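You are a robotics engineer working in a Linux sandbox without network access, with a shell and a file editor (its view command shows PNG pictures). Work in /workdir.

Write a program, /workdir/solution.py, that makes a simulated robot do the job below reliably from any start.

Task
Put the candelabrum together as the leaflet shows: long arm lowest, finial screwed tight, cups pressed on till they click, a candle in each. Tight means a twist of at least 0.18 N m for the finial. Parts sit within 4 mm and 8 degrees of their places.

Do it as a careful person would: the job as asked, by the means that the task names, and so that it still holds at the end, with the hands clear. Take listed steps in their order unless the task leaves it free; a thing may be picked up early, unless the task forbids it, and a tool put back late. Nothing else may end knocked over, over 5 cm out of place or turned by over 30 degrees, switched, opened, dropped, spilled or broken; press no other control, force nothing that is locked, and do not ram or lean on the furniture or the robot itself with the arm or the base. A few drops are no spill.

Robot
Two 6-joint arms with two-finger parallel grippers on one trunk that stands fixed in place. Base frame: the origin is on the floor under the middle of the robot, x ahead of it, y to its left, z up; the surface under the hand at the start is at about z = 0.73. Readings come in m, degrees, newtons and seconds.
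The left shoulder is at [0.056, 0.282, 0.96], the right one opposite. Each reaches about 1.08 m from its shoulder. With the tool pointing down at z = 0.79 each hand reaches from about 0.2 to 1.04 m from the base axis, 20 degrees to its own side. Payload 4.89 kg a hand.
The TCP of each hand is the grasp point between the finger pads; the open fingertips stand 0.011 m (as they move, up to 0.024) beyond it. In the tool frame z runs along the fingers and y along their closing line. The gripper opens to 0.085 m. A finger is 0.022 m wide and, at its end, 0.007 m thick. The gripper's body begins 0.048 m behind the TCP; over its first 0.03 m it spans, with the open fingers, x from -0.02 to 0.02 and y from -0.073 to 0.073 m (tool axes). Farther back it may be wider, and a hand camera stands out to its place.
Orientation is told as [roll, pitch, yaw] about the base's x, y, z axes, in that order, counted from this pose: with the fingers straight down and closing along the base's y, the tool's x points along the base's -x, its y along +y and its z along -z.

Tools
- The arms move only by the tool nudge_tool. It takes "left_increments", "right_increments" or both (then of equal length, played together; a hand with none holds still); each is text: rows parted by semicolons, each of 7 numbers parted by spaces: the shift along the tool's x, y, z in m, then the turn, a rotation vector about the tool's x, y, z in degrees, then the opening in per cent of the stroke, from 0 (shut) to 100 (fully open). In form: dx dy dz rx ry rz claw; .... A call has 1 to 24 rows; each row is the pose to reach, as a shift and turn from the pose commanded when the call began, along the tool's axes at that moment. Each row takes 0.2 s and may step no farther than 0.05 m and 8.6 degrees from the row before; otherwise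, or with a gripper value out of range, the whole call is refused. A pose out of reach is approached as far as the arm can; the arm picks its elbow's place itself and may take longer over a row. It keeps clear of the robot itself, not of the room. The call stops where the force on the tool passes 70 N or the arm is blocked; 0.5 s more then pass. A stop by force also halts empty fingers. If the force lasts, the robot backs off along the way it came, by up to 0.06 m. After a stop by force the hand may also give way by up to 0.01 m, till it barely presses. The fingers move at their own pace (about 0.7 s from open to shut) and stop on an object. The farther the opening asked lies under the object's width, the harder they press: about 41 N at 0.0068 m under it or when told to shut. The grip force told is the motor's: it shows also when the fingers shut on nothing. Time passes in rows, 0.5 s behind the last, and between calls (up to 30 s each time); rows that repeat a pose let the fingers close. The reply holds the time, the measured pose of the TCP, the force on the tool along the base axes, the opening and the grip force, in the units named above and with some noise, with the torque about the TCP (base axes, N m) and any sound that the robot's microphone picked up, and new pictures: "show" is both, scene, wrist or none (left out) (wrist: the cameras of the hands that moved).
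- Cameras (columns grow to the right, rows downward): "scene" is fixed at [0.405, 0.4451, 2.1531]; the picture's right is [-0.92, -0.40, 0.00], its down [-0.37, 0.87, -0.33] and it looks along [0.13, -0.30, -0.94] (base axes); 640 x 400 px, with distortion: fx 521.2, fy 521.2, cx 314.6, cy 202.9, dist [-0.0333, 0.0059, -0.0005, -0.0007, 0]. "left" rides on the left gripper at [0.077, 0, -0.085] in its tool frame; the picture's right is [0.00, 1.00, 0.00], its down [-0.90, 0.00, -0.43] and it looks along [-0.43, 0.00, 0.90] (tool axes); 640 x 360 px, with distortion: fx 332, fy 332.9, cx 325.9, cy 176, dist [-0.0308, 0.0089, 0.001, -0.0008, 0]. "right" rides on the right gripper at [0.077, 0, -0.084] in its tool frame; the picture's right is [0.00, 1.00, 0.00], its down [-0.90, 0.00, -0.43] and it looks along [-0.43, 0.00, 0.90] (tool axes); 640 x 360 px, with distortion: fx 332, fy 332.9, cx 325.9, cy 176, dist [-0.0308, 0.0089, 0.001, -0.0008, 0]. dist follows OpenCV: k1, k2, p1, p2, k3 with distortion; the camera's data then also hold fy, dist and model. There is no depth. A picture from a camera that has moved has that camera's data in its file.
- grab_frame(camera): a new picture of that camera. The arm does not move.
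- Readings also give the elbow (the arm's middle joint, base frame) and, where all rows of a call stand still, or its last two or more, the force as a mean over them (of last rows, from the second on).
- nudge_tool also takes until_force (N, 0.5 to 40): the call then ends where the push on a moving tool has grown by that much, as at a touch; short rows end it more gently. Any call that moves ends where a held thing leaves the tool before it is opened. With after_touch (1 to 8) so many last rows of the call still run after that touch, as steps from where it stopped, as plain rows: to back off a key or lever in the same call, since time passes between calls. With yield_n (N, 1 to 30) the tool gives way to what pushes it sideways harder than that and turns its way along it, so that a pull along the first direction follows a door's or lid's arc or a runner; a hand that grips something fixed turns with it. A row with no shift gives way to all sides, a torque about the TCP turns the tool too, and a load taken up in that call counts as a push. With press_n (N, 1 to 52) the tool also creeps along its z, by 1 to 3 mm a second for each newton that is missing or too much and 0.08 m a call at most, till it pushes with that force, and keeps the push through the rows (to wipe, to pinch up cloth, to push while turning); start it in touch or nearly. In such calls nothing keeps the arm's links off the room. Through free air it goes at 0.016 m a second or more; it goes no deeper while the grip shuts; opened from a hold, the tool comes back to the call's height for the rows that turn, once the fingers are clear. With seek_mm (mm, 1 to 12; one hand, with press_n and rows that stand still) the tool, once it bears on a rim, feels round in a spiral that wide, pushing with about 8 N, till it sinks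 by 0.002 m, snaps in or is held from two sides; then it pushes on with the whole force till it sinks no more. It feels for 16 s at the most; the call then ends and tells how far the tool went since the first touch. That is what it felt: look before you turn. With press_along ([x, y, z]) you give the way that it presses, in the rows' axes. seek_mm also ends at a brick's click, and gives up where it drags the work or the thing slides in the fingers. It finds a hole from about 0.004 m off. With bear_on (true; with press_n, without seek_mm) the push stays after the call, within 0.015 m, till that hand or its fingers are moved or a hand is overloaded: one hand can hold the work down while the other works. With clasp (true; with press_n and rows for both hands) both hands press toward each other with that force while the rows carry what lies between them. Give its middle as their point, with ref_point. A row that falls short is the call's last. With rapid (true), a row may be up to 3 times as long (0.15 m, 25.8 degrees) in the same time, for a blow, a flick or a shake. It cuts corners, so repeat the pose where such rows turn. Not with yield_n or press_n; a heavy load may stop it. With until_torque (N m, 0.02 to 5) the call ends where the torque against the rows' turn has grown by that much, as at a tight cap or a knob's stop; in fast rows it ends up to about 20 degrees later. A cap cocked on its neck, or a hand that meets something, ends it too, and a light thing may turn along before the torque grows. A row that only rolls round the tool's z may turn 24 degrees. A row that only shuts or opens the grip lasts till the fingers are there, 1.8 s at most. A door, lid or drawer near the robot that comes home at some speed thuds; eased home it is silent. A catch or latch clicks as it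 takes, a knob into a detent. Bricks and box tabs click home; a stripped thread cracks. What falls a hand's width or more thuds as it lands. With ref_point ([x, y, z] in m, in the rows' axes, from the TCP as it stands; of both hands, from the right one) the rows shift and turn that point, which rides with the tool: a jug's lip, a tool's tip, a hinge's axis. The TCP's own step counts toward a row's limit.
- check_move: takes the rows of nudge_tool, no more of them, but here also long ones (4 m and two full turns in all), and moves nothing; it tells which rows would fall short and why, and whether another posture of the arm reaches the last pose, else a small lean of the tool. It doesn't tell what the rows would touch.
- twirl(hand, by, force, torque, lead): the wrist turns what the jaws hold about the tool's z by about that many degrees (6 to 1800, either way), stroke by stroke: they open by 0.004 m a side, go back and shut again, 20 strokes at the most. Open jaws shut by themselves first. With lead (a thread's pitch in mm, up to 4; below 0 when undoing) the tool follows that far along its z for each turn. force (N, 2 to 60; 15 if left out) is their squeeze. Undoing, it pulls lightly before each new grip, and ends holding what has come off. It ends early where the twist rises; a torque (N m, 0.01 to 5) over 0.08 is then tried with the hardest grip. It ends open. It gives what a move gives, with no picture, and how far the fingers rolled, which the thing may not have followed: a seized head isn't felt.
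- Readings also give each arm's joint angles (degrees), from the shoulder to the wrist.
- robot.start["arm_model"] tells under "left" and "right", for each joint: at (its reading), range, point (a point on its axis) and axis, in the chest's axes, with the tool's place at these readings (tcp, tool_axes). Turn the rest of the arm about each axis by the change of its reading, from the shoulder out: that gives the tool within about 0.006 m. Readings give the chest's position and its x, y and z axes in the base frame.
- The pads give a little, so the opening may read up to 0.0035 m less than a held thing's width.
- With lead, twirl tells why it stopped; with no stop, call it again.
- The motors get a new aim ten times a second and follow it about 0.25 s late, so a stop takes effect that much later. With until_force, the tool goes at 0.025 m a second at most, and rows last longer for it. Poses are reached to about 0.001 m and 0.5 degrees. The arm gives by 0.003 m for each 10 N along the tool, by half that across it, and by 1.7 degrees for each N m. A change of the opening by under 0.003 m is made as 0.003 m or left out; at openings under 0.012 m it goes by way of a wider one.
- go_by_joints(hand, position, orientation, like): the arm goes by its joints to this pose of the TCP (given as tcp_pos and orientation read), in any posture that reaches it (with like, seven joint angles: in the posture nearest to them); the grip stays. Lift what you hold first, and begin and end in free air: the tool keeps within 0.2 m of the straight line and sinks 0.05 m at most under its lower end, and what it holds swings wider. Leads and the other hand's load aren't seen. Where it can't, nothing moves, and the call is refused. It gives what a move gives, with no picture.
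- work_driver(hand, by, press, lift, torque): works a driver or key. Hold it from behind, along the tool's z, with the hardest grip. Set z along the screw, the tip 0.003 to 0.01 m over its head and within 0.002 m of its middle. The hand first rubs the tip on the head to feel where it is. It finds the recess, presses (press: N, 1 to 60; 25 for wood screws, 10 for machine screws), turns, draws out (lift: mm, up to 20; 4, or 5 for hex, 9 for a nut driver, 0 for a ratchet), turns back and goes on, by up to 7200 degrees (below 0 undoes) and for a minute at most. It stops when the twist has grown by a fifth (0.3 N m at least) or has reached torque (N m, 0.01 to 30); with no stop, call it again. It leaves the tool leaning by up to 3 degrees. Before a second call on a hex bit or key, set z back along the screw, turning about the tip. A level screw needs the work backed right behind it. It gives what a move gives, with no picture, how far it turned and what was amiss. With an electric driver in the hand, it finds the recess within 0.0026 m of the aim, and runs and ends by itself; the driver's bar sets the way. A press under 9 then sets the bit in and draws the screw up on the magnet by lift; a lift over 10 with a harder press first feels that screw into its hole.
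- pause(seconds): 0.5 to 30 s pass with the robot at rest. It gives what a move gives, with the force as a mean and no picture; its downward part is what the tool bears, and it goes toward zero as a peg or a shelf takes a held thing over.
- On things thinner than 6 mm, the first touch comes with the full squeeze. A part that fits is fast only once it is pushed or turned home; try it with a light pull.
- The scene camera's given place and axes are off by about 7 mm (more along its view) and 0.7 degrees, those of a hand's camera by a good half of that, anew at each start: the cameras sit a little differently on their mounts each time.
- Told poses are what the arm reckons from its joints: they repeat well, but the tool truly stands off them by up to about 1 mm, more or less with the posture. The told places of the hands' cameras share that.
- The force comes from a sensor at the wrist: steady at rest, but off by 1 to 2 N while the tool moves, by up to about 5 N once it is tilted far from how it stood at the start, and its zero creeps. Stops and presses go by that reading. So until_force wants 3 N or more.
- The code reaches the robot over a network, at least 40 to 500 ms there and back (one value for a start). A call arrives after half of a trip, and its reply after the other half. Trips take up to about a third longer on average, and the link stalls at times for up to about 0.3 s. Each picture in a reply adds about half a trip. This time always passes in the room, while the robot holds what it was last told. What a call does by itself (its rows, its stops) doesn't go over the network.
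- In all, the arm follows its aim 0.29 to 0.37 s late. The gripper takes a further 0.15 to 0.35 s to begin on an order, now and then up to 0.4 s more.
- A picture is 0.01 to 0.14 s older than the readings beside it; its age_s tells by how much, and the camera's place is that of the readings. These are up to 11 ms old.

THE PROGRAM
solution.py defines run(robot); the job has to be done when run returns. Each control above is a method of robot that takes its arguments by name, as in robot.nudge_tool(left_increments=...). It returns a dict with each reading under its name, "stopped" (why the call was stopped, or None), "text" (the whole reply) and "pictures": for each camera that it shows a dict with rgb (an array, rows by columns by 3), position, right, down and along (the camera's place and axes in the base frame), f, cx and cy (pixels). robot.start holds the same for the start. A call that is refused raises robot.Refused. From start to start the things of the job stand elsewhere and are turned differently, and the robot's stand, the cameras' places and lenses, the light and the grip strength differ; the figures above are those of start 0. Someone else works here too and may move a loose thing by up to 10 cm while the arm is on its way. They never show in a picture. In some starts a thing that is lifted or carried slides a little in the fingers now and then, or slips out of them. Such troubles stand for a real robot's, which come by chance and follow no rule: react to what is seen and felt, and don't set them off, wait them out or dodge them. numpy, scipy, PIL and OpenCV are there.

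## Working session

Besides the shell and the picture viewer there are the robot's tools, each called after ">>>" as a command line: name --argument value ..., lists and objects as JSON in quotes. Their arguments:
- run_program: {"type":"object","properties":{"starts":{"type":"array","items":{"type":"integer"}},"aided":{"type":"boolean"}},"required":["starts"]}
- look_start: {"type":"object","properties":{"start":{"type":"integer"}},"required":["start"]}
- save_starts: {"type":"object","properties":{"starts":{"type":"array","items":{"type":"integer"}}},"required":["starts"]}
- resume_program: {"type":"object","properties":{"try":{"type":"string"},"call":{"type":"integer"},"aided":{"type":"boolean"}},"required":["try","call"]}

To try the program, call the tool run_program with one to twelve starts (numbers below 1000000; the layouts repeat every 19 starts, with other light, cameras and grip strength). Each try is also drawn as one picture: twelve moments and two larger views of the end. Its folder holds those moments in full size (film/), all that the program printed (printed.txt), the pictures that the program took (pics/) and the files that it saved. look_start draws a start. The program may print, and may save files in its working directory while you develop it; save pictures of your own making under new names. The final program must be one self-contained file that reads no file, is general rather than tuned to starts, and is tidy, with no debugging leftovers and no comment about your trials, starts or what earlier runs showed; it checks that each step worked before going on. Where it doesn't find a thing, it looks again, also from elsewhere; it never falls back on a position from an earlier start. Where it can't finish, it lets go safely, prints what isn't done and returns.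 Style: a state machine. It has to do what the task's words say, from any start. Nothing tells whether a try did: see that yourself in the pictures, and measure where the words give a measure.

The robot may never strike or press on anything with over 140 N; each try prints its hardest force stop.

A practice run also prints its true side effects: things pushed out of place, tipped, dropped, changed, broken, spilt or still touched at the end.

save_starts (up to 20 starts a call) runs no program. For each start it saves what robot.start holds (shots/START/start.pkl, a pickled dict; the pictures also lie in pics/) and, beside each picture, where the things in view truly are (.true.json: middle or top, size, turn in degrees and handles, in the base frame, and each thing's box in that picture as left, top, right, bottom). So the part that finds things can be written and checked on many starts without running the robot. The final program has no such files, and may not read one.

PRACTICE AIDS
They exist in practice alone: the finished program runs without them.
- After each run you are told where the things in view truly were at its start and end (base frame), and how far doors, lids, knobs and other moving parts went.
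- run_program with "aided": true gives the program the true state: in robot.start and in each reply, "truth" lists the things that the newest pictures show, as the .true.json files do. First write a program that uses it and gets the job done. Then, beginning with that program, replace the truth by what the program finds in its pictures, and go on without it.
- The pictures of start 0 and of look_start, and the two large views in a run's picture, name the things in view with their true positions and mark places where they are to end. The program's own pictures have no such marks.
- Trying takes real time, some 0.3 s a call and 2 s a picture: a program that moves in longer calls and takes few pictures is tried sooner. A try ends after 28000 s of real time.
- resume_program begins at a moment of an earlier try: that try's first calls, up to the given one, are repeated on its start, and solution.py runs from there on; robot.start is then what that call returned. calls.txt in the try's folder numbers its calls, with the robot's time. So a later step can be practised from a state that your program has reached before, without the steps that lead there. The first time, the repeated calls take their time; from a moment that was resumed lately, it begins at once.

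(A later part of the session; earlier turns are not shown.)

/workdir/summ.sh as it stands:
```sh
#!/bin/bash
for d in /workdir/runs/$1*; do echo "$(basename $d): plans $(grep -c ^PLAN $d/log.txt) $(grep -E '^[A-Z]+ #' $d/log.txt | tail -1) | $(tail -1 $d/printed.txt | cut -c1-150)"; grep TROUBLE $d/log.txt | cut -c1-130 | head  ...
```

>>> run_program --starts '[304,306,310,311,312,313,315,316,318,320,321,322]' --aided true

```text
start 304: the program ran to its end; ended at 2033 s after 1351 calls; force stops 0; side effects: none; picture: runs/024_start304/film.png
truly, at the start (base frame, m): candelabrum foot middle [0.763, 0.026, 0.785], turned -24.0 degrees; long arm middle [0.714, 0.282, 0.761], turned -98.0 degrees; short arm middle [0.626, 0.215, 0.766], turned 100.0 degrees; drip pan middle [0.57, 0.402, 0.751], turned -98.0 degrees; dinner candle middle [0.585, -0.32, 0.788], turned -90.0 degrees; drip pan middle [0.561, 0.337, 0.751], turned -98.0 degrees; dinner candle middle [0.642, -0.32, 0.788], turned -90.0 degrees; drip pan middle [0.551, 0.271, 0.751], turned -98.0 degrees; dinner candle middle [0.699, -0.32, 0.788], turned -90.0 degrees; drip pan middle [0.542, 0.206, 0.751], turned -98.0 degrees; dinner candle middle [0.756, -0.32, 0.788], turned -90.0 degrees; finial middle [0.602, -0.117, 0.74], turned -161.0 degrees; candle cup middle [0.541, -0.196, 0.746], turned -109.0 degrees; candle cup middle [0.842, -0.398, 0.745], turned -48.0 degrees; candle cup middle [0.828, -0.241, 0.744], turned -106.0 degrees; candle cup middle [0.829, -0.12, 0.744], turned 18.0 degrees
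truly, at the end (base frame, m): candelabrum foot middle [0.763, 0.026, 0.785], turned -24.0 degrees; long arm middle [0.763, 0.025, 0.823], turned -114.0 degrees; short arm middle [0.763, 0.025, 0.842], turned 156.0 degrees; drip pan middle [0.825, -0.002, 0.861], turned -159.0 degrees; dinner candle middle [0.825, -0.003, 0.926], turned -74.0 degrees; drip pan middle [0.806, 0.121, 0.837], turned -157.0 degrees; dinner candle middle [0.806, 0.122, 0.902], turned -53.0 degrees; drip pan middle [0.701, 0.054, 0.861], turned -149.0 degrees; dinner candle middle [0.72, -0.071, 0.902], turned -71.0 degrees; drip pan middle [0.72, -0.071, 0.837], turned -120.0 degrees; dinner candle middle [0.701, 0.054, 0.926], turned -62.0 degrees; finial middle [0.763, 0.026, 0.848], turned -1.0 degrees; candle cup middle [0.701, 0.053, 0.878], turned -150.0 degrees; candle cup middle [0.806, 0.121, 0.854], turned -18.0 degrees; candle cup middle [0.825, -0.002, 0.878], turned -129.0 degrees; candle cup middle [0.72, -0.071, 0.854], turned -124.0 degrees
Trouble in the step 'hover over a part and measure it': the finial is not where it was.
The candelabrum is together.

start 306: the program ran to its end; ended at 2229 s after 1307 calls; force stops 0; side effects: none; picture: runs/024_start306/film.png
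truly, at the start (base frame, m): candelabrum foot middle [0.599, -0.046, 0.785], turned -173.0 degrees; long arm middle [0.726, 0.18, 0.761], turned 91.0 degrees; short arm middle [0.632, 0.212, 0.766], turned -78.0 degrees; drip pan middle [0.519, 0.308, 0.751], turned -85.0 degrees; dinner candle middle [0.535, -0.42, 0.788], turned -90.0 degrees; drip pan middle [0.525, 0.242, 0.751], turned -85.0 degrees; dinner candle middle [0.592, -0.42, 0.788], turned -90.0 degrees; drip pan middle [0.532, 0.177, 0.751], turned -85.0 degrees; dinner candle middle [0.649, -0.42, 0.788], turned -90.0 degrees; drip pan middle [0.538, 0.111, 0.751], turned -85.0 degrees; dinner candle middle [0.706, -0.42, 0.788], turned -90.0 degrees; finial middle [0.502, -0.282, 0.751], turned -8.0 degrees; candle cup middle [0.447, -0.196, 0.745], turned 141.0 degrees; candle cup middle [0.552, -0.296, 0.752], turned -127.0 degrees; candle cup middle [0.679, -0.201, 0.744], turned 74.0 degrees; candle cup middle [0.736, -0.378, 0.752], turned 141.0 degrees
truly, at the end (base frame, m): candelabrum foot middle [0.595, -0.04, 0.785], turned -177.0 degrees; long arm middle [0.595, -0.041, 0.823], turned 93.0 degrees; short arm middle [0.595, -0.04, 0.842], turned -177.0 degrees; drip pan middle [0.59, 0.065, 0.837], turned -81.0 degrees; dinner candle middle [0.663, -0.038, 0.926], turned -51.0 degrees; drip pan middle [0.601, -0.145, 0.837], turned -83.0 degrees; dinner candle middle [0.6, -0.146, 0.902], turned -59.0 degrees; drip pan middle [0.663, -0.038, 0.861], turned -76.0 degrees; dinner candle middle [0.59, 0.065, 0.902], turned -50.0 degrees; drip pan middle [0.528, -0.044, 0.861], turned -95.0 degrees; dinner candle middle [0.527, -0.044, 0.926], turned -45.0 degrees; finial middle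 [0.595, -0.04, 0.848], turned -147.0 degrees; candle cup middle [0.6, -0.145, 0.854], turned 9.0 degrees; candle cup middle [0.663, -0.037, 0.878], turned -133.0 degrees; candle cup middle [0.527, -0.044, 0.878], turned -119.0 degrees; candle cup middle [0.59, 0.064, 0.854], turned 141.0 degrees
Trouble in the step 'take it and lift it': the left hand did not arrive: it fell short.
The candelabrum is together.

start 310: the program ran to its end; ended at 2227 s after 1330 calls; force stops 0; side effects: none; picture: runs/024_start310/film.png
truly, at the start (base frame, m): candelabrum foot middle [0.66, -0.038, 0.785], turned 132.0 degrees; long arm middle [0.757, 0.193, 0.761], turned 79.0 degrees; short arm middle [0.671, 0.272, 0.766], turned -86.0 degrees; drip pan middle [0.611, 0.341, 0.751], turned -94.0 degrees; dinner candle middle [0.588, -0.38, 0.788], turned -88.0 degrees; drip pan middle [0.607, 0.275, 0.751], turned -94.0 degrees; dinner candle middle [0.645, -0.378, 0.788], turned -88.0 degrees; drip pan middle [0.603, 0.209, 0.751], turned -94.0 degrees; dinner candle middle [0.702, -0.375, 0.788], turned -88.0 degrees; drip pan middle [0.598, 0.143, 0.751], turned -94.0 degrees; dinner candle middle [0.759, -0.373, 0.788], turned -88.0 degrees; finial middle [0.563, -0.328, 0.751], turned -43.0 degrees; candle cup middle [0.597, -0.247, 0.752], turned -85.0 degrees; candle cup middle [0.682, -0.217, 0.752], turned -109.0 degrees; candle cup middle [0.851, -0.172, 0.744], turned 16.0 degrees; candle cup middle [0.772, -0.325, 0.752], turned -16.0 degrees
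truly, at the end (base frame, m): candelabrum foot middle [0.674, -0.109, 0.785], turned 132.0 degrees; long arm middle [0.674, -0.11, 0.823], turned -48.0 degrees; short arm middle [0.674, -0.11, 0.842], turned 42.0 degrees; drip pan middle [0.724, -0.064, 0.861], turned -159.0 degrees; dinner candle middle [0.588, -0.38, 0.788], turned -88.0 degrees; drip pan middle [0.604, -0.031, 0.837], turned -36.0 degrees; dinner candle middle [0.645, -0.378, 0.788], turned -88.0 degrees; drip pan middle [0.624, -0.155, 0.861], turned -121.0 degrees; dinner candle middle [0.702, -0.375, 0.788], turned -88.0 degrees; drip pan middle [0.744, -0.188, 0.837], turned -135.0 degrees; dinner candle middle [0.759, -0.373, 0.788], turned -88.0 degrees; finial middle [0.674, -0.109, 0.848], turned 137.0 degrees; candle cup middle [0.725, -0.064, 0.879], turned -125.0 degrees; candle cup middle [0.682, -0.217, 0.752], turned -109.0 degrees; candle cup middle [0.744, -0.188, 0.855], turned -123.0 degrees; candle cup middle [0.624, -0.155, 0.879], turned -132.0 degrees
Trouble in the step 'look over the whole table': the pictures of the foot do not agree.
Trouble in the step 'bring it over its goal': the drip pan slipped out of the left hand.
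Trouble in the step 'decide on the next step': no cup can be got at.
Trouble in the step 'decide on the next step': no cup can be got at.
Trouble in the step 'decide on the next step': no cup can be got at.
Trouble in the step 'decide on the next step': no cup can be got at.
Not done: 3 x cup not made fast; 1 x cup not put on; 4 x candle not put on.

start 311: the program ran to its end; ended at 1881 s after 1284 calls; force stops 0; side effects: none; picture: runs/024_start311/film.png
truly, at the start (base frame, m): candelabrum foot middle [0.535, 0.098, 0.785], turned 99.0 degrees; long arm middle [0.684, 0.245, 0.761], turned 99.0 degrees; short arm middle [0.609, 0.461, 0.766], turned 100.0 degrees; drip pan middle [0.491, 0.462, 0.751], turned -85.0 degrees; dinner candle middle [0.485, -0.27, 0.788], turned -90.0 degrees; drip pan middle [0.496, 0.397, 0.751], turned -85.0 degrees; dinner candle middle [0.542, -0.27, 0.788], turned -90.0 degrees; drip pan middle [0.501, 0.331, 0.751], turned -85.0 degrees; dinner candle middle [0.599, -0.27, 0.788], turned -90.0 degrees; drip pan middle [0.507, 0.265, 0.751], turned -85.0 degrees; dinner candle middle [0.656, -0.27, 0.788], turned -90.0 degrees; finial middle [0.469, -0.208, 0.751], turned 100.0 degrees; candle cup middle [0.476, -0.091, 0.752], turned -145.0 degrees; candle cup middle [0.567, -0.181, 0.752], turned 20.0 degrees; candle cup middle [0.62, -0.176, 0.752], turned 151.0 degrees; candle cup middle [0.731, -0.081, 0.744], turned 163.0 degrees
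truly, at the end (base frame, m): candelabrum foot middle [0.535, 0.097, 0.785], turned 98.0 degrees; long arm middle [0.535, 0.097, 0.823], turned 98.0 degrees; short arm middle [0.535, 0.097, 0.842], turned 8.0 degrees; drip pan middle [0.602, 0.106, 0.861], turned -164.0 degrees; dinner candle middle [0.603, 0.107, 0.926], turned -55.0 degrees; drip pan middle [0.548, -0.007, 0.837], turned -174.0 degrees; dinner candle middle [0.549, -0.007, 0.902], turned -61.0 degrees; drip pan middle [0.468, 0.087, 0.861], turned -137.0 degrees; dinner candle middle [0.521, 0.201, 0.902], turned -52.0 degrees; drip pan middle [0.521, 0.201, 0.837], turned -46.0 degrees; dinner candle middle [0.467, 0.088, 0.926], turned -45.0 degrees; finial middle [0.535, 0.097, 0.848], turned 70.0 degrees; candle cup middle [0.468, 0.088, 0.878], turned 112.0 degrees; candle cup middle [0.521, 0.201, 0.854], turned 114.0 degrees; candle cup middle [0.549, -0.007, 0.854], turned 127.0 degrees; candle cup middle [0.602, 0.106, 0.878], turned 158.0 degrees
The candelabrum is together.

start 312: the program ran to its end; ended at 2404 s after 1439 calls; force stops 0; side effects: none; picture: runs/024_start312/film.png
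truly, at the start (base frame, m): candelabrum foot middle [0.714, -0.079, 0.785], turned -29.0 degrees; long arm middle [0.869, 0.076, 0.753], turned 95.0 degrees; short arm middle [0.688, 0.169, 0.766], turned -89.0 degrees; drip pan middle [0.602, 0.267, 0.751], turned -89.0 degrees; dinner candle middle [0.631, -0.432, 0.788], turned -85.0 degrees; drip pan middle [0.602, 0.201, 0.751], turned -89.0 degrees; dinner candle middle [0.688, -0.427, 0.788], turned -85.0 degrees; drip pan middle [0.603, 0.135, 0.751], turned -89.0 degrees; dinner candle middle [0.744, -0.422, 0.788], turned -85.0 degrees; drip pan middle [0.604, 0.069, 0.751], turned -89.0 degrees; dinner candle middle [0.801, -0.417, 0.788], turned -85.0 degrees; finial middle [0.658, -0.316, 0.751], turned 95.0 degrees; candle cup middle [0.608, -0.288, 0.752], turned 16.0 degrees; candle cup middle [0.709, -0.267, 0.752], turned -118.0 degrees; candle cup middle [0.885, -0.24, 0.744], turned 140.0 degrees; candle cup middle [0.869, -0.392, 0.744], turned -123.0 degrees
truly, at the end (base frame, m): candelabrum foot middle [0.715, -0.079, 0.785], turned -29.0 degrees; long arm middle [0.715, -0.08, 0.823], turned -119.0 degrees; short arm middle [0.715, -0.079, 0.842], turned -29.0 degrees; drip pan middle [0.655, -0.046, 0.861], turned -81.0 degrees; dinner candle middle [0.774, -0.112, 0.926], turned -53.0 degrees; drip pan middle [0.663, -0.171, 0.837], turned -136.0 degrees; dinner candle middle [0.765, 0.012, 0.902], turned -45.0 degrees; drip pan middle [0.765, 0.012, 0.837], turned -69.0 degrees; dinner candle middle [0.663, -0.171, 0.902], turned -59.0 degrees; drip pan middle [0.774, -0.112, 0.861], turned -137.0 degrees; dinner candle middle [0.655, -0.046, 0.926], turned -47.0 degrees;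 finial middle [0.715, -0.079, 0.848], turned 138.0 degrees; candle cup middle [0.774, -0.112, 0.878], turned -132.0 degrees; candle cup middle [0.765, 0.012, 0.854], turned 105.0 degrees; candle cup middle [0.655, -0.046, 0.878], turned -70.0 degrees; candle cup middle [0.664, -0.172, 0.854], turned -134.0 degrees
Trouble in the step 'hover over a part and measure it': the cup is not where it was.
The candelabrum is together.

start 313: the program ran to its end; ended at 2189 s after 1404 calls; force stops 0; side effects: none; picture: runs/024_start313/film.png
truly, at the start (base frame, m): candelabrum foot middle [0.624, 0.008, 0.785], turned 81.0 degrees; long arm middle [0.745, 0.261, 0.761], turned -110.0 degrees; short arm middle [0.643, 0.341, 0.766], turned 91.0 degrees; drip pan middle [0.574, 0.378, 0.751], turned -97.0 degrees; dinner candle middle [0.532, -0.35, 0.788], turned -88.0 degrees; drip pan middle [0.566, 0.312, 0.751], turned -97.0 degrees; dinner candle middle [0.589, -0.347, 0.788], turned -88.0 degrees; drip pan middle [0.559, 0.247, 0.751], turned -97.0 degrees; dinner candle middle [0.646, -0.345, 0.788], turned -88.0 degrees; drip pan middle [0.551, 0.181, 0.751], turned -97.0 degrees; dinner candle middle [0.702, -0.343, 0.788], turned -88.0 degrees; finial middle [0.503, -0.178, 0.751], turned 63.0 degrees; candle cup middle [0.504, -0.255, 0.752], turned 119.0 degrees; candle cup middle [0.573, -0.215, 0.752], turned 16.0 degrees; candle cup middle [0.702, -0.106, 0.744], turned -159.0 degrees; candle cup middle [0.793, -0.24, 0.744], turned -151.0 degrees
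truly, at the end (base frame, m): candelabrum foot middle [0.624, 0.008, 0.785], turned 81.0 degrees; long arm middle [0.624, 0.008, 0.823], turned 81.0 degrees; short arm middle [0.624, 0.008, 0.842], turned -9.0 degrees; drip pan middle [0.69, -0.004, 0.861], turned -169.0 degrees; dinner candle middle [0.691, -0.004, 0.926], turned -52.0 degrees; drip pan middle [0.64, 0.112, 0.837], turned -156.0 degrees; dinner candle middle [0.641, 0.112, 0.902], turned -61.0 degrees; drip pan middle [0.556, 0.019, 0.861], turned -152.0 degrees; dinner candle middle [0.607, -0.096, 0.902], turned -66.0 degrees; drip pan middle [0.607, -0.096, 0.837], turned -118.0 degrees; dinner candle middle [0.556, 0.019, 0.926], turned -57.0 degrees; finial middle [0.624, 0.008, 0.848], turned 172.0 degrees; candle cup middle [0.691, -0.003, 0.878], turned 111.0 degrees; candle cup middle [0.641, 0.111, 0.854], turned 126.0 degrees; candle cup middle [0.557, 0.019, 0.878], turned -129.0 degrees; candle cup middle [0.606, -0.096, 0.854], turned -112.0 degrees
Trouble in the step 'take it and lift it': the fingers shut to 26 mm, which is not the cup's width.
The candelabrum is together.

start 315: the program ran to its end; ended at 2234 s after 1481 calls; force stops 0; side effects: none; picture: runs/024_start315/film.png
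truly, at the start (base frame, m): candelabrum foot middle [0.806, 0.001, 0.785], turned 110.0 degrees; long arm middle [0.797, 0.258, 0.761], turned -84.0 degrees; short arm middle [0.699, 0.311, 0.766], turned -97.0 degrees; drip pan middle [0.661, 0.41, 0.751], turned -104.0 degrees; dinner candle middle [0.625, -0.339, 0.788], turned -97.0 degrees; drip pan middle [0.645, 0.346, 0.751], turned -104.0 degrees; dinner candle middle [0.682, -0.345, 0.788], turned -97.0 degrees; drip pan middle [0.629, 0.282, 0.751], turned -104.0 degrees; dinner candle middle [0.738, -0.351, 0.788], turned -97.0 degrees; drip pan middle [0.613, 0.218, 0.751], turned -104.0 degrees; dinner candle middle [0.795, -0.358, 0.788], turned -97.0 degrees; finial middle [0.66, -0.215, 0.751], turned -101.0 degrees; candle cup middle [0.768, -0.137, 0.744], turned 31.0 degrees; candle cup middle [0.667, -0.164, 0.752], turned 42.0 degrees; candle cup middle [0.895, -0.283, 0.744], turned 166.0 degrees; candle cup middle [0.883, -0.147, 0.744], turned -165.0 degrees
truly, at the end (base frame, m): candelabrum foot middle [0.806, 0.001, 0.785], turned 110.0 degrees; long arm middle [0.806, 0.001, 0.823], turned -70.0 degrees; short arm middle [0.806, 0.001, 0.842], turned -160.0 degrees; drip pan middle [0.87, 0.024, 0.861], turned -161.0 degrees; dinner candle middle [0.87, 0.025, 0.926], turned -81.0 degrees; drip pan middle [0.77, 0.099, 0.837], turned -161.0 degrees; dinner candle middle [0.842, -0.097, 0.902], turned -85.0 degrees; drip pan middle [0.742, -0.023, 0.861], turned -144.0 degrees; dinner candle middle [0.77, 0.099, 0.902], turned -70.0 degrees; drip pan middle [0.842, -0.098, 0.837], turned -129.0 degrees; dinner candle middle [0.743, -0.023, 0.926], turned -83.0 degrees; finial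 middle [0.806, 0.001, 0.848], turned -140.0 degrees; candle cup middle [0.743, -0.023, 0.878], turned 81.0 degrees; candle cup middle [0.87, 0.024, 0.878], turned -92.0 degrees; candle cup middle [0.842, -0.098, 0.854], turned -32.0 degrees; candle cup middle [0.77, 0.1, 0.854], turned -70.0 degrees
Trouble in the step 'hover over a part and measure it': there is no clear way for the right hand.
Trouble in the step 'take it and lift it': the cup slipped out of the left hand.
The candelabrum is together.

start 316: the program ran to its end; ended at 2099 s after 1265 calls; force stops 0; side effects: none; picture: runs/024_start316/film.png
truly, at the start (base frame, m): candelabrum foot middle [0.731, -0.057, 0.785], turned 117.0 degrees; long arm middle [0.777, 0.205, 0.761], turned 79.0 degrees; short arm middle [0.688, 0.363, 0.766], turned -93.0 degrees; drip pan middle [0.597, 0.345, 0.751], turned -88.0 degrees; dinner candle middle [0.585, -0.37, 0.788], turned -90.0 degrees; drip pan middle [0.6, 0.279, 0.751], turned -88.0 degrees; dinner candle middle [0.642, -0.37, 0.788], turned -90.0 degrees; drip pan middle [0.602, 0.213, 0.751], turned -88.0 degrees; dinner candle middle [0.699, -0.37, 0.788], turned -90.0 degrees; drip pan middle [0.604, 0.147, 0.751], turned -88.0 degrees; dinner candle middle [0.756, -0.37, 0.788], turned -90.0 degrees; finial middle [0.695, -0.201, 0.751], turned 20.0 degrees; candle cup middle [0.567, -0.233, 0.752], turned 14.0 degrees; candle cup middle [0.662, -0.254, 0.752], turned 76.0 degrees; candle cup middle [0.83, -0.24, 0.744], turned -148.0 degrees; candle cup middle [0.818, -0.338, 0.745], turned -64.0 degrees
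truly, at the end (base frame, m): candelabrum foot middle [0.73, -0.057, 0.785], turned 117.0 degrees; long arm middle [0.73, -0.057, 0.823], turned -63.0 degrees; short arm middle [0.73, -0.057, 0.842], turned -154.0 degrees; drip pan middle [0.669, -0.087, 0.861], turned -148.0 degrees; dinner candle middle [0.791, -0.027, 0.926], turned -56.0 degrees; drip pan middle [0.682, 0.036, 0.837], turned -63.0 degrees; dinner candle middle [0.777, -0.151, 0.902], turned -60.0 degrees; drip pan middle [0.776, -0.151, 0.837], turned -132.0 degrees; dinner candle middle [0.683, 0.037, 0.902], turned -55.0 degrees; drip pan middle [0.79, -0.027, 0.861], turned -61.0 degrees; dinner candle middle [0.669, -0.088, 0.926], turned -75.0 degrees; finial middle [0.73, -0.057, 0.848], turned -151.0 degrees; candle cup middle [0.777, -0.151, 0.854], turned 97.0 degrees; candle cup middle [0.791, -0.027, 0.878], turned 102.0 degrees; candle cup middle [0.683, 0.037, 0.854], turned 135.0 degrees; candle cup middle [0.669, -0.088, 0.878], turned 41.0 degrees
The candelabrum is together.

start 318: the program ran to its end; ended at 2137 s after 1405 calls; force stops 0; side effects: none; picture: runs/024_start318/film.png
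truly, at the start (base frame, m): candelabrum foot middle [0.768, -0.108, 0.785], turned -118.0 degrees; long arm middle [0.92, 0.119, 0.757], turned -75.0 degrees; short arm middle [0.785, 0.239, 0.766], turned 89.0 degrees; drip pan middle [0.698, 0.284, 0.751], turned -90.0 degrees; dinner candle middle [0.678, -0.431, 0.788], turned -90.0 degrees; drip pan middle [0.698, 0.218, 0.751], turned -90.0 degrees; dinner candle middle [0.735, -0.431, 0.788], turned -90.0 degrees; drip pan middle [0.698, 0.152, 0.751], turned -90.0 degrees; dinner candle middle [0.792, -0.431, 0.788], turned -90.0 degrees; drip pan middle [0.698, 0.086, 0.751], turned -90.0 degrees; dinner candle middle [0.849, -0.431, 0.788], turned -90.0 degrees; finial middle [0.657, -0.293, 0.751], turned 102.0 degrees; candle cup middle [0.658, -0.384, 0.752], turned 17.0 degrees; candle cup middle [0.767, -0.34, 0.752], turned -127.0 degrees; candle cup middle [0.916, -0.231, 0.744], turned 3.0 degrees; candle cup middle [0.962, -0.322, 0.744], turned -64.0 degrees
truly, at the end (base frame, m): candelabrum foot middle [0.767, -0.108, 0.785], turned -118.0 degrees; long arm middle [0.767, -0.107, 0.823], turned -118.0 degrees; short arm middle [0.767, -0.107, 0.842], turned 152.0 degrees; drip pan middle [0.707, -0.076, 0.861], turned -86.0 degrees; dinner candle middle [0.827, -0.139, 0.926], turned -72.0 degrees; drip pan middle [0.718, -0.2, 0.837], turned -122.0 degrees; dinner candle middle [0.817, -0.014, 0.902], turned -63.0 degrees; drip pan middle [0.816, -0.015, 0.837], turned -113.0 degrees; dinner candle middle [0.718, -0.2, 0.902], turned -64.0 degrees; drip pan middle [0.827, -0.139, 0.861], turned -119.0 degrees; dinner candle middle [0.708, -0.075, 0.926], turned -53.0 degrees; finial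 middle [0.767, -0.108, 0.848], turned 68.0 degrees; candle cup middle [0.707, -0.075, 0.878], turned -120.0 degrees; candle cup middle [0.827, -0.139, 0.878], turned -118.0 degrees; candle cup middle [0.718, -0.2, 0.854], turned 106.0 degrees; candle cup middle [0.817, -0.015, 0.854], turned -134.0 degrees
Trouble in the step 'take it and lift it': the fingers shut to 0 mm, which is not the cup's width.
The candelabrum is together.

start 320: the program ran to its end; ended at 2288 s after 1352 calls; force stops 0; side effects: none; picture: runs/024_start320/film.png
truly, at the start (base frame, m): candelabrum foot middle [0.775, 0.071, 0.785], turned 42.0 degrees; long arm middle [0.802, 0.344, 0.761], turned -88.0 degrees; short arm middle [0.732, 0.375, 0.766], turned -73.0 degrees; drip pan middle [0.638, 0.436, 0.751], turned -88.0 degrees; dinner candle middle [0.635, -0.27, 0.788], turned -90.0 degrees; drip pan middle [0.641, 0.37, 0.751], turned -88.0 degrees; dinner candle middle [0.692, -0.27, 0.788], turned -90.0 degrees; drip pan middle [0.644, 0.304, 0.751], turned -88.0 degrees; dinner candle middle [0.749, -0.27, 0.788], turned -90.0 degrees; drip pan middle [0.646, 0.238, 0.751], turned -88.0 degrees; dinner candle middle [0.806, -0.27, 0.788], turned -90.0 degrees; finial middle [0.564, -0.248, 0.74], turned -119.0 degrees; candle cup middle [0.635, -0.135, 0.752], turned -19.0 degrees; candle cup middle [0.692, -0.2, 0.756], turned 0.0 degrees; candle cup middle [0.791, -0.178, 0.752], turned 67.0 degrees; candle cup middle [0.885, -0.081, 0.744], turned 17.0 degrees
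truly, at the end (base frame, m): candelabrum foot middle [0.775, 0.07, 0.785], turned 42.0 degrees; long arm middle [0.775, 0.071, 0.823], turned 132.0 degrees; short arm middle [0.774, 0.071, 0.842], turned 42.0 degrees; drip pan middle [0.825, 0.116, 0.861], turned -159.0 degrees; dinner candle middle [0.845, -0.007, 0.902], turned -74.0 degrees; drip pan middle [0.704, 0.148, 0.837], turned -126.0 degrees; dinner candle middle [0.825, 0.117, 0.926], turned -60.0 degrees; drip pan middle [0.724, 0.025, 0.861], turned -63.0 degrees; dinner candle middle [0.724, 0.024, 0.926], turned -71.0 degrees; drip pan middle [0.845, -0.007, 0.837], turned -60.0 degrees; dinner candle middle [0.704, 0.148, 0.902], turned -65.0 degrees; finial middle [0.775, 0.07, 0.848], turned -77.0 degrees; candle cup middle [0.825, 0.116, 0.878], turned -120.0 degrees; candle cup middle [0.846, -0.007, 0.854], turned 30.0 degrees; candle cup middle [0.724, 0.025, 0.878], turned 111.0 degrees; candle cup middle [0.704, 0.148, 0.854], turned 33.0 degrees
Trouble in the step 'bring it over its goal': the finial slipped out of the right hand.
The candelabrum is together.

start 321: the program ran to its end; ended at 1593 s after 1149 calls; force stops 0; side effects: none; picture: runs/024_start321/film.png
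truly, at the start (base frame, m): candelabrum foot middle [0.601, -0.103, 0.785], turned 55.0 degrees; long arm middle [0.771, 0.111, 0.753], turned -99.0 degrees; short arm middle [0.71, 0.291, 0.765], turned -5.0 degrees; drip pan middle [0.494, 0.313, 0.751], turned -88.0 degrees; dinner candle middle [0.535, -0.42, 0.788], turned -90.0 degrees; drip pan middle [0.496, 0.247, 0.751], turned -88.0 degrees; dinner candle middle [0.592, -0.42, 0.788], turned -90.0 degrees; drip pan middle [0.497, 0.181, 0.751], turned -88.0 degrees; dinner candle middle [0.649, -0.42, 0.788], turned -90.0 degrees; drip pan middle [0.499, 0.115, 0.751], turned -88.0 degrees; dinner candle middle [0.706, -0.42, 0.788], turned -90.0 degrees; finial middle [0.454, -0.378, 0.74], turned 165.0 degrees; candle cup middle [0.524, -0.245, 0.752], turned -2.0 degrees; candle cup middle [0.592, -0.35, 0.756], turned 0.0 degrees; candle cup middle [0.649, -0.35, 0.756], turned 0.0 degrees; candle cup middle [0.796, -0.253, 0.744], turned 5.0 degrees
truly, at the end (base frame, m): candelabrum foot middle [0.601, -0.103, 0.785], turned 55.0 degrees; long arm middle [0.6, -0.103, 0.823], turned -125.0 degrees; short arm middle [0.601, -0.102, 0.842], turned -35.0 degrees; drip pan middle [0.541, -0.189, 0.837], turned -158.0 degrees; dinner candle middle [0.66, -0.016, 0.902], turned -55.0 degrees; drip pan middle [0.545, -0.064, 0.861], turned -75.0 degrees; dinner candle middle [0.657, -0.141, 0.926], turned -54.0 degrees; drip pan middle [0.657, -0.141, 0.861], turned -79.0 degrees; dinner candle middle [0.545, -0.064, 0.926], turned -57.0 degrees; drip pan middle [0.66, -0.016, 0.837], turned -77.0 degrees; dinner candle middle [0.541, -0.189, 0.902], turned -57.0 degrees; finial middle [0.601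, -0.103, 0.848], turned -45.0 degrees; candle cup middle [0.541, -0.189, 0.854], turned 101.0 degrees; candle cup middle [0.66, -0.016, 0.854], turned 68.0 degrees; candle cup middle [0.657, -0.141, 0.878], turned 85.0 degrees; candle cup middle [0.545, -0.064, 0.878], turned 114.0 degrees
The candelabrum is together.

start 322: the program ran to its end; ended at 1838 s after 1285 calls; force stops 0; side effects: none; picture: runs/024_start322/film.png
truly, at the start (base frame, m): candelabrum foot middle [0.689, -0.104, 0.785], turned 38.0 degrees; long arm middle [0.69, 0.172, 0.761], turned -105.0 degrees; short arm middle [0.61, 0.117, 0.766], turned -95.0 degrees; drip pan middle [0.561, 0.308, 0.751], turned -105.0 degrees; dinner candle middle [0.535, -0.42, 0.788], turned -90.0 degrees; drip pan middle [0.544, 0.244, 0.751], turned -105.0 degrees; dinner candle middle [0.592, -0.42, 0.788], turned -90.0 degrees; drip pan middle [0.527, 0.18, 0.751], turned -105.0 degrees; dinner candle middle [0.649, -0.42, 0.788], turned -90.0 degrees; drip pan middle [0.511, 0.117, 0.751], turned -105.0 degrees; dinner candle middle [0.706, -0.42, 0.788], turned -90.0 degrees; finial middle [0.607, -0.254, 0.751], turned -83.0 degrees; candle cup middle [0.511, -0.324, 0.752], turned -32.0 degrees; candle cup middle [0.578, -0.188, 0.745], turned -126.0 degrees; candle cup middle [0.781, -0.266, 0.744], turned 15.0 degrees; candle cup middle [0.785, -0.343, 0.744], turned -7.0 degrees
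truly, at the end (base frame, m): candelabrum foot middle [0.689, -0.104, 0.785], turned 38.0 degrees; long arm middle [0.69, -0.105, 0.823], turned 128.0 degrees; short arm middle [0.689, -0.105, 0.842], turned -142.0 degrees; drip pan middle [0.743, -0.062, 0.861], turned -154.0 degrees; dinner candle middle [0.754, -0.187, 0.902], turned -63.0 degrees; drip pan middle [0.625, -0.021, 0.837], turned -140.0 degrees; dinner candle middle [0.743, -0.062, 0.926], turned -64.0 degrees; drip pan middle [0.636, -0.147, 0.861], turned -134.0 degrees; dinner candle middle [0.636, -0.147, 0.926], turned -56.0 degrees; drip pan middle [0.754, -0.187, 0.837], turned -145.0 degrees; dinner candle middle [0.625, -0.022, 0.902], turned -51.0 degrees; finial middle [0.689, -0.104, 0.848], turned -124.0 degrees; candle cup middle [0.754, -0.187, 0.854], turned -143.0 degrees; candle cup middle [0.625, -0.022, 0.854], turned -144.0 degrees; candle cup middle [0.636, -0.147, 0.878], turned 114.0 degrees; candle cup middle [0.743, -0.062, 0.878], turned 128.0 degrees
The candelabrum is together.
```

```bash
cd /workdir && ./summ.sh 024 3; echo; awk '/follow/{print}' runs/024_start306/log.txt | awk '{print $1,$3,$5,$6,$7}' | awk '{s=$0; gsub(/[\[\]]/,"",s); split(s,a," "); if (a[3]^2+a[4]^2>1) print}'; grep -n -B9 -A5 "TROUBLE" runs/024_start306/log.txt | cut -c1-220
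```

```text
024_start304: plans 22 FINISH #1349 t=2026 cpu=87 | The candelabrum is together.
!! TROUBLE #314 v64 APPROACH the finial is not where it was
024_start306: plans 21 FINISH #1305 t=2221 cpu=80 | The candelabrum is together.
!! TROUBLE #637 v108 GRASP the left hand did not arrive: it fell short
024_start310: plans 17 FINISH #1328 t=2192 cpu=882 | Not done: 3 x cup not made fast; 1 x cup not put on; 4 x candle not put on.
!! TROUBLE #102 v28 SURVEY the pictures of the foot do not agree
!! TROUBLE #665 v124 CARRY the drip pan slipped out of the left hand
!! TROUBLE #1075 v194 CHOOSE no cup can be got at
024_start311: plans 22 FINISH #1282 t=1874 cpu=98 | The candelabrum is together.
024_start312: plans 24 FINISH #1437 t=2396 cpu=111 | The candelabrum is together.
!! TROUBLE #609 v101 APPROACH the cup is not where it was
024_start313: plans 23 FINISH #1402 t=2181 cpu=114 | The candelabrum is together.
!! TROUBLE #573 v96 GRASP the fingers shut to 26 mm, which is not the cup's width
024_start315: plans 23 FINISH #1479 t=2227 cpu=117 | The candelabrum is together.
!! TROUBLE #745 v119 APPROACH there is no clear way for the right hand
!! TROUBLE #930 v156 GRASP the cup slipped out of the left hand
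024_start316: plans 22 FINISH #1263 t=2092 cpu=87 | The candelabrum is together.
024_start318: plans 23 FINISH #1403 t=2130 cpu=86 | The candelabrum is together.
!! TROUBLE #778 v124 GRASP the fingers shut to 0 mm, which is not the cup's width
024_start320: plans 22 FINISH #1350 t=2279 cpu=86 | The candelabrum is together.
!! TROUBLE #334 v65 CARRY the finial slipped out of the right hand
024_start321: plans 18 FINISH #1147 t=1586 cpu=60 | The candelabrum is together.
024_start322: plans 22 FINISH #1283 t=1832 cpu=81 | The candelabrum is together.

v155 0.83 [-4.3 5.3 -0.2]
v165 0.76 [1.2 0.0 -0.7]
v167 0.76 [-1.7 0.0 1.1]
153-   v103 follow 0.77 moved [0.5 0.0 -0.0] err [0.5 0.4 0.4] tilt 0/0 yaw -0.2  yaw -0.0  yaw -0.5
154-   v104 load same 0.98 score 0.87 moved [0.0 0.0 0.0] 0.0 deg err [0.3 0.0 1.0] tilt 0/1
155-   v104 follow 0.75 moved [-0.0 0.1 0.2] err [0.5 0.5 0.7] tilt 0/0 yaw -0.2 0 yaw 0.0  yaw -0.6
156-   touch above goal 5.0 lat [0.0 0.5] [0.2, 0.7, 0.3]
157-   v105 follow 0.78 moved [0.1 -0.3 0.1] err [0.6 0.3 0.8] tilt 0/0 yaw -0.1 0 yaw 0.2  yaw -0.5
158-   shows cup on 0.91 err [0.1 -0.1 1.3] tilt 0/0
159-PLAN cup tilt 90 left cost 13.3 [432.1 -213.7 753.6] yaw -129 lean 58 -> ('[520.0 -160.0 730.5]', None)
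160-APPROACH #619 t=1128 cpu=48
161-   v107 seen cup 0.83 [447.0 -196.0 744.9] tilt 90 err [0.2 0.2 -1.1] tilt 91/90 -> err [-0.0 -0.0 -0.1] tilt 90/90
162:!! TROUBLE #637 v108 GRASP the left hand did not arrive: it fell short
163-RECOVER #637 t=1162 cpu=48
164-SURVEY #640 t=1168 cpu=48
165-   v112 follow 0.76 moved [0.3 -0.3 -0.3] err [0.6 0.5 0.1] tilt 0/0 yaw 0.0 0 yaw 0.1  yaw -0.1
166-   v131 follow 0.78 moved [-0.3 -0.2 0.1] err [0.3 0.3 0.3] tilt 0/0 yaw 0.0 0 yaw 0.1 0 yaw 0.0
167-   shows long arm on 0.76 
```

```bash
cd /workdir && for s in 304 312 313; do grep -n -B4 "TROUBLE" runs/024_start$s/log.txt | cut -c1-200; grep -A16 TROUBLE runs/024_start$s/log.txt | grep -E "seen (cup|finial)" | cut -c1-80; done
```

```text
63-   v61 load same 0.91 score 0.87 moved [0.0 0.0 0.0] 0.0 deg err [-0.3 -0.5 0.5] tilt 0/0
64-   touch above goal 8.6 lat [0.1 0.1] [0.9, 2.5, -1.0]
65-PLAN finial tilt 0 left cost 1.5 [540.0 -60.0 757.4] yaw -30 lean 0 -> seat [762.4 24.6 827.8]
66-APPROACH #305 t=442 cpu=42
67:!! TROUBLE #314 v64 APPROACH the finial is not where it was
143-   v98 load same 0.95 score 0.79 moved [0.0 0.0 0.0] 0.0 deg err [0.1 0.0 0.6] tilt 90/90
144-   touch above goal 8.3 lat [0.4 -0.3] [-0.1, -0.5, 0.4]
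145-PLAN cup tilt 90 right cost 19.6 [890.2 -233.3 756.2] yaw 50 lean 0 -> ('[840.0 -540.0 730.2]', 270)
146-APPROACH #600 t=1105 cpu=54
147:!! TROUBLE #609 v101 APPROACH the cup is not where it was
   v101 seen cup 0.86 [699.8 -541.2 744.6] tilt 90 err [-1.2 -1.2 0.6] tilt 89/9
134-   shows drip pan on 0.78 err [0.5 -0.1 0.7] tilt 0/0
135-PLAN cup tilt 90 left cost 14.7 [521.2 -246.1 766.1] yaw -152 lean -36 -> ('[500.0 -80.0 730.3]', None)
136-APPROACH #553 t=955 cpu=39
137-   v95 seen cup 0.81 [504.5 -254.8 752.7] tilt 90 err [0.6 0.3 0.8] tilt 90/90 -> err [0.5 0.2 0.7] tilt 90/90
138:!! TROUBLE #573 v96 GRASP the fingers shut to 26 mm, which is not the cup's width
   v99 seen cup 0.90 [701.4 -107.1 744.7] tilt 90 err [-0.5 -1.0 0.2] tilt 90/90
```

```bash
cd /workdir && grep -n -B26 -A8 "v155 follow" runs/024_start306/log.txt | cut -c1-200; echo; for s in 304 312 313; do grep -A40 TROUBLE runs/024_start$s/log.txt | grep -E "seen (cup|finial)" | head -5| cut -c1-80; echo; done
```

```text
207-   touch above goal 4.4 lat [0.0 -0.2] [-0.1, 0.0, 0.1]
208-   v143 follow 0.79 moved [-0.0 -0.1 -0.1] err [0.2 -0.1 1.2] tilt 0/0 yaw 0.1 0 yaw 0.1  yaw -0.1
209-   shows cup on 0.90 err [0.2 -0.3 1.7] tilt 0/0
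210-PLAN cup tilt 90 right cost 14.5 [750.0 -359.6 764.0] yaw 52 lean 48 -> ('[660.0 -540.0 730.5]', None)
211-APPROACH #812 t=1449 cpu=63
212-   v145 seen cup 0.79 [736.3 -377.1 752.9] tilt 90 err [-0.0 0.5 0.1] tilt 95/90 -> err [0.3 0.9 0.9] tilt 90/90
213-   v146 load same 0.00 score 0.86 moved [0.2 -0.1 0.2] 0.1 deg err [0.0 -0.3 0.9] tilt 90/90
214-CARRY #832 t=1480 cpu=63
215-   v147 load same 0.86 score 0.86 moved [0.0 0.0 0.0] 0.0 deg err [0.9 0.2 0.8] tilt 90/90
216-SET_DOWN #837 t=1490 cpu=63
217-   v148 load same 0.76 score 0.86 moved [0.0 0.0 0.0] 0.0 deg err [-0.5 0.0 0.5] tilt 4/4
218-   touch above goal 8.2 lat [0.5 -0.3] [2.3, -0.9, 2.2]
219-PLAN cup tilt 0 right cost 1.2 [659.3 -540.0 770.0] yaw -30 lean 0 -> seat [586.2 58.1 837.3]
220-APPROACH #848 t=1506 cpu=63
221-   v150 seen cup 0.75 [659.9 -540.0 748.5] tilt 0 err [0.2 -0.0 0.2] tilt 1/0 -> err [-0.1 0.0 0.5] tilt 0/0
222-   v151 load same 0.00 score 0.85 moved [0.1 0.2 -0.4] 0.0 deg err [-0.2 -0.2 0.9] tilt 0/0
223-CARRY #869 t=1537 cpu=64
224-   v152 load same 0.96 score 0.85 moved [0.0 0.0 0.0] 0.0 deg err [-0.1 0.3 1.3] tilt 0/0
225-INSERT #873 t=1545 cpu=64
226-   v153 load same 0.94 score 0.85 moved [0.0 0.0 0.0] 0.0 deg err [-0.3 0.3 1.1] tilt 0/1
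227-   v153 follow 0.81 moved [0.3 0.4 -0.6] err [0.5 0.3 0.6] tilt 0/0 yaw -0.1  yaw -0.0  yaw -0.3
228-   v154 load same 0.90 score 0.85 moved [0.0 0.0 0.0] 0.0 deg err [0.6 0.2 1.0] tilt 0/0
229-   v154 follow 0.79 moved [0.0 0.1 0.1] err [0.5 0.4 0.7] tilt 0/0 yaw -0.1 0 yaw 0.0  yaw -0.4
230-   touch above goal 11.9 lat [0.1 -0.5] [-1.1, -0.8, -0.6]
231-   touch above goal 11.1 lat [0.1 -0.2] [-2.7, -2.7, -2.3]
232-   >> #890 nudge_tool ['the right tool went since the first touch: [0.003, 0.0067, -0.0004]']
233:   v155 follow 0.83 moved [-4.3 5.3 -0.2] err [0.2 -0.3 0.5] tilt 0/0 yaw -0.5  yaw -0.5  yaw -0.8
234-   shows cup on 0.92 err [0.6 -0.5 1.0] tilt 0/0
235-PLAN cup tilt 90 right cost 15.7 [698.1 -206.2 758.3] yaw 163 lean -36 -> ('[520.0 -180.0 730.5]', None)
236-APPROACH #895 t=1591 cpu=66
237-   v157 seen cup 0.89 [679.4 -201.4 744.9] tilt 90 err [0.5 -0.4 1.0] tilt 90/90 -> err [0.4 -0.4 0.9] tilt 90/90
238-   v158 load same 0.00 score 0.82 moved [0.1 -0.0 -0.2] 0.0 deg err [0.7 -0.1 1.0] tilt 90/90
239-CARRY #916 t=1626 cpu=66
240-   v159 load same 0.95 score 0.82 moved [0.0 0.0 0.0] 0.0 deg err [0.3 -0.2 0.5] tilt 90/90
241-SET_DOWN #922 t=1640 cpu=67

   v81 seen cup 0.89 [826.9 -241.8 744.2] tilt 90 err [-0.9 -0.9 -0.1] tilt 91/9
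   v80 seen cup 0.89 [827.7 -120.9 744.2] tilt 90 err [-1.3 -0.9 0.2] tilt 90/90
   v65 seen cup 0.88 [840.9 -398.7 744.2] tilt 90 err [-1.1 -0.8 -0.9] tilt 90/9
   v69 seen cup 0.87 [540.0 -196.7 746.4] tilt 95 err [-1.0 -0.7 0.4] tilt 95/96
   v80 seen finial 0.85 [605.6 -105.3 750.3] tilt 0 err [-0.4 -0.2 0.3] tilt 1/0

   v101 seen cup 0.86 [699.8 -541.2 744.6] tilt 90 err [-1.2 -1.2 0.6] tilt 89/9
   v105 seen cup 0.86 [914.7 -328.1 744.6] tilt 90 err [-0.4 -1.2 -0.2] tilt 91/
   v102 seen cup 0.76 [867.8 -393.3 744.6] tilt 90 err [-1.3 -1.2 0.8] tilt 90/9
   v107 seen cup 0.71 [607.1 -289.1 752.6] tilt 90 err [-1.2 -0.7 1.1] tilt 92/9
   v126 seen cup 0.72 [607.1 -288.3 752.6] tilt 90 err [-1.0 1.3 -1.6] tilt 91/9

   v99 seen cup 0.90 [701.4 -107.1 744.7] tilt 90 err [-0.5 -1.0 0.2] tilt 90/90
   v100 seen cup 0.90 [792.4 -240.9 744.7] tilt 90 err [-0.5 -0.9 0.5] tilt 91/9
   v97 seen cup 0.83 [530.1 -242.3 752.8] tilt 72 err [0.2 -1.3 0.3] tilt 73/72 
   v101 seen cup 0.68 [572.9 -216.2 752.7] tilt 90 err [-0.1 -1.5 0.6] tilt 87/9
   v121 seen cup 0.77 [530.3 -241.4 752.8] tilt 72 err [0.2 -0.3 -0.2] tilt 73/7
```

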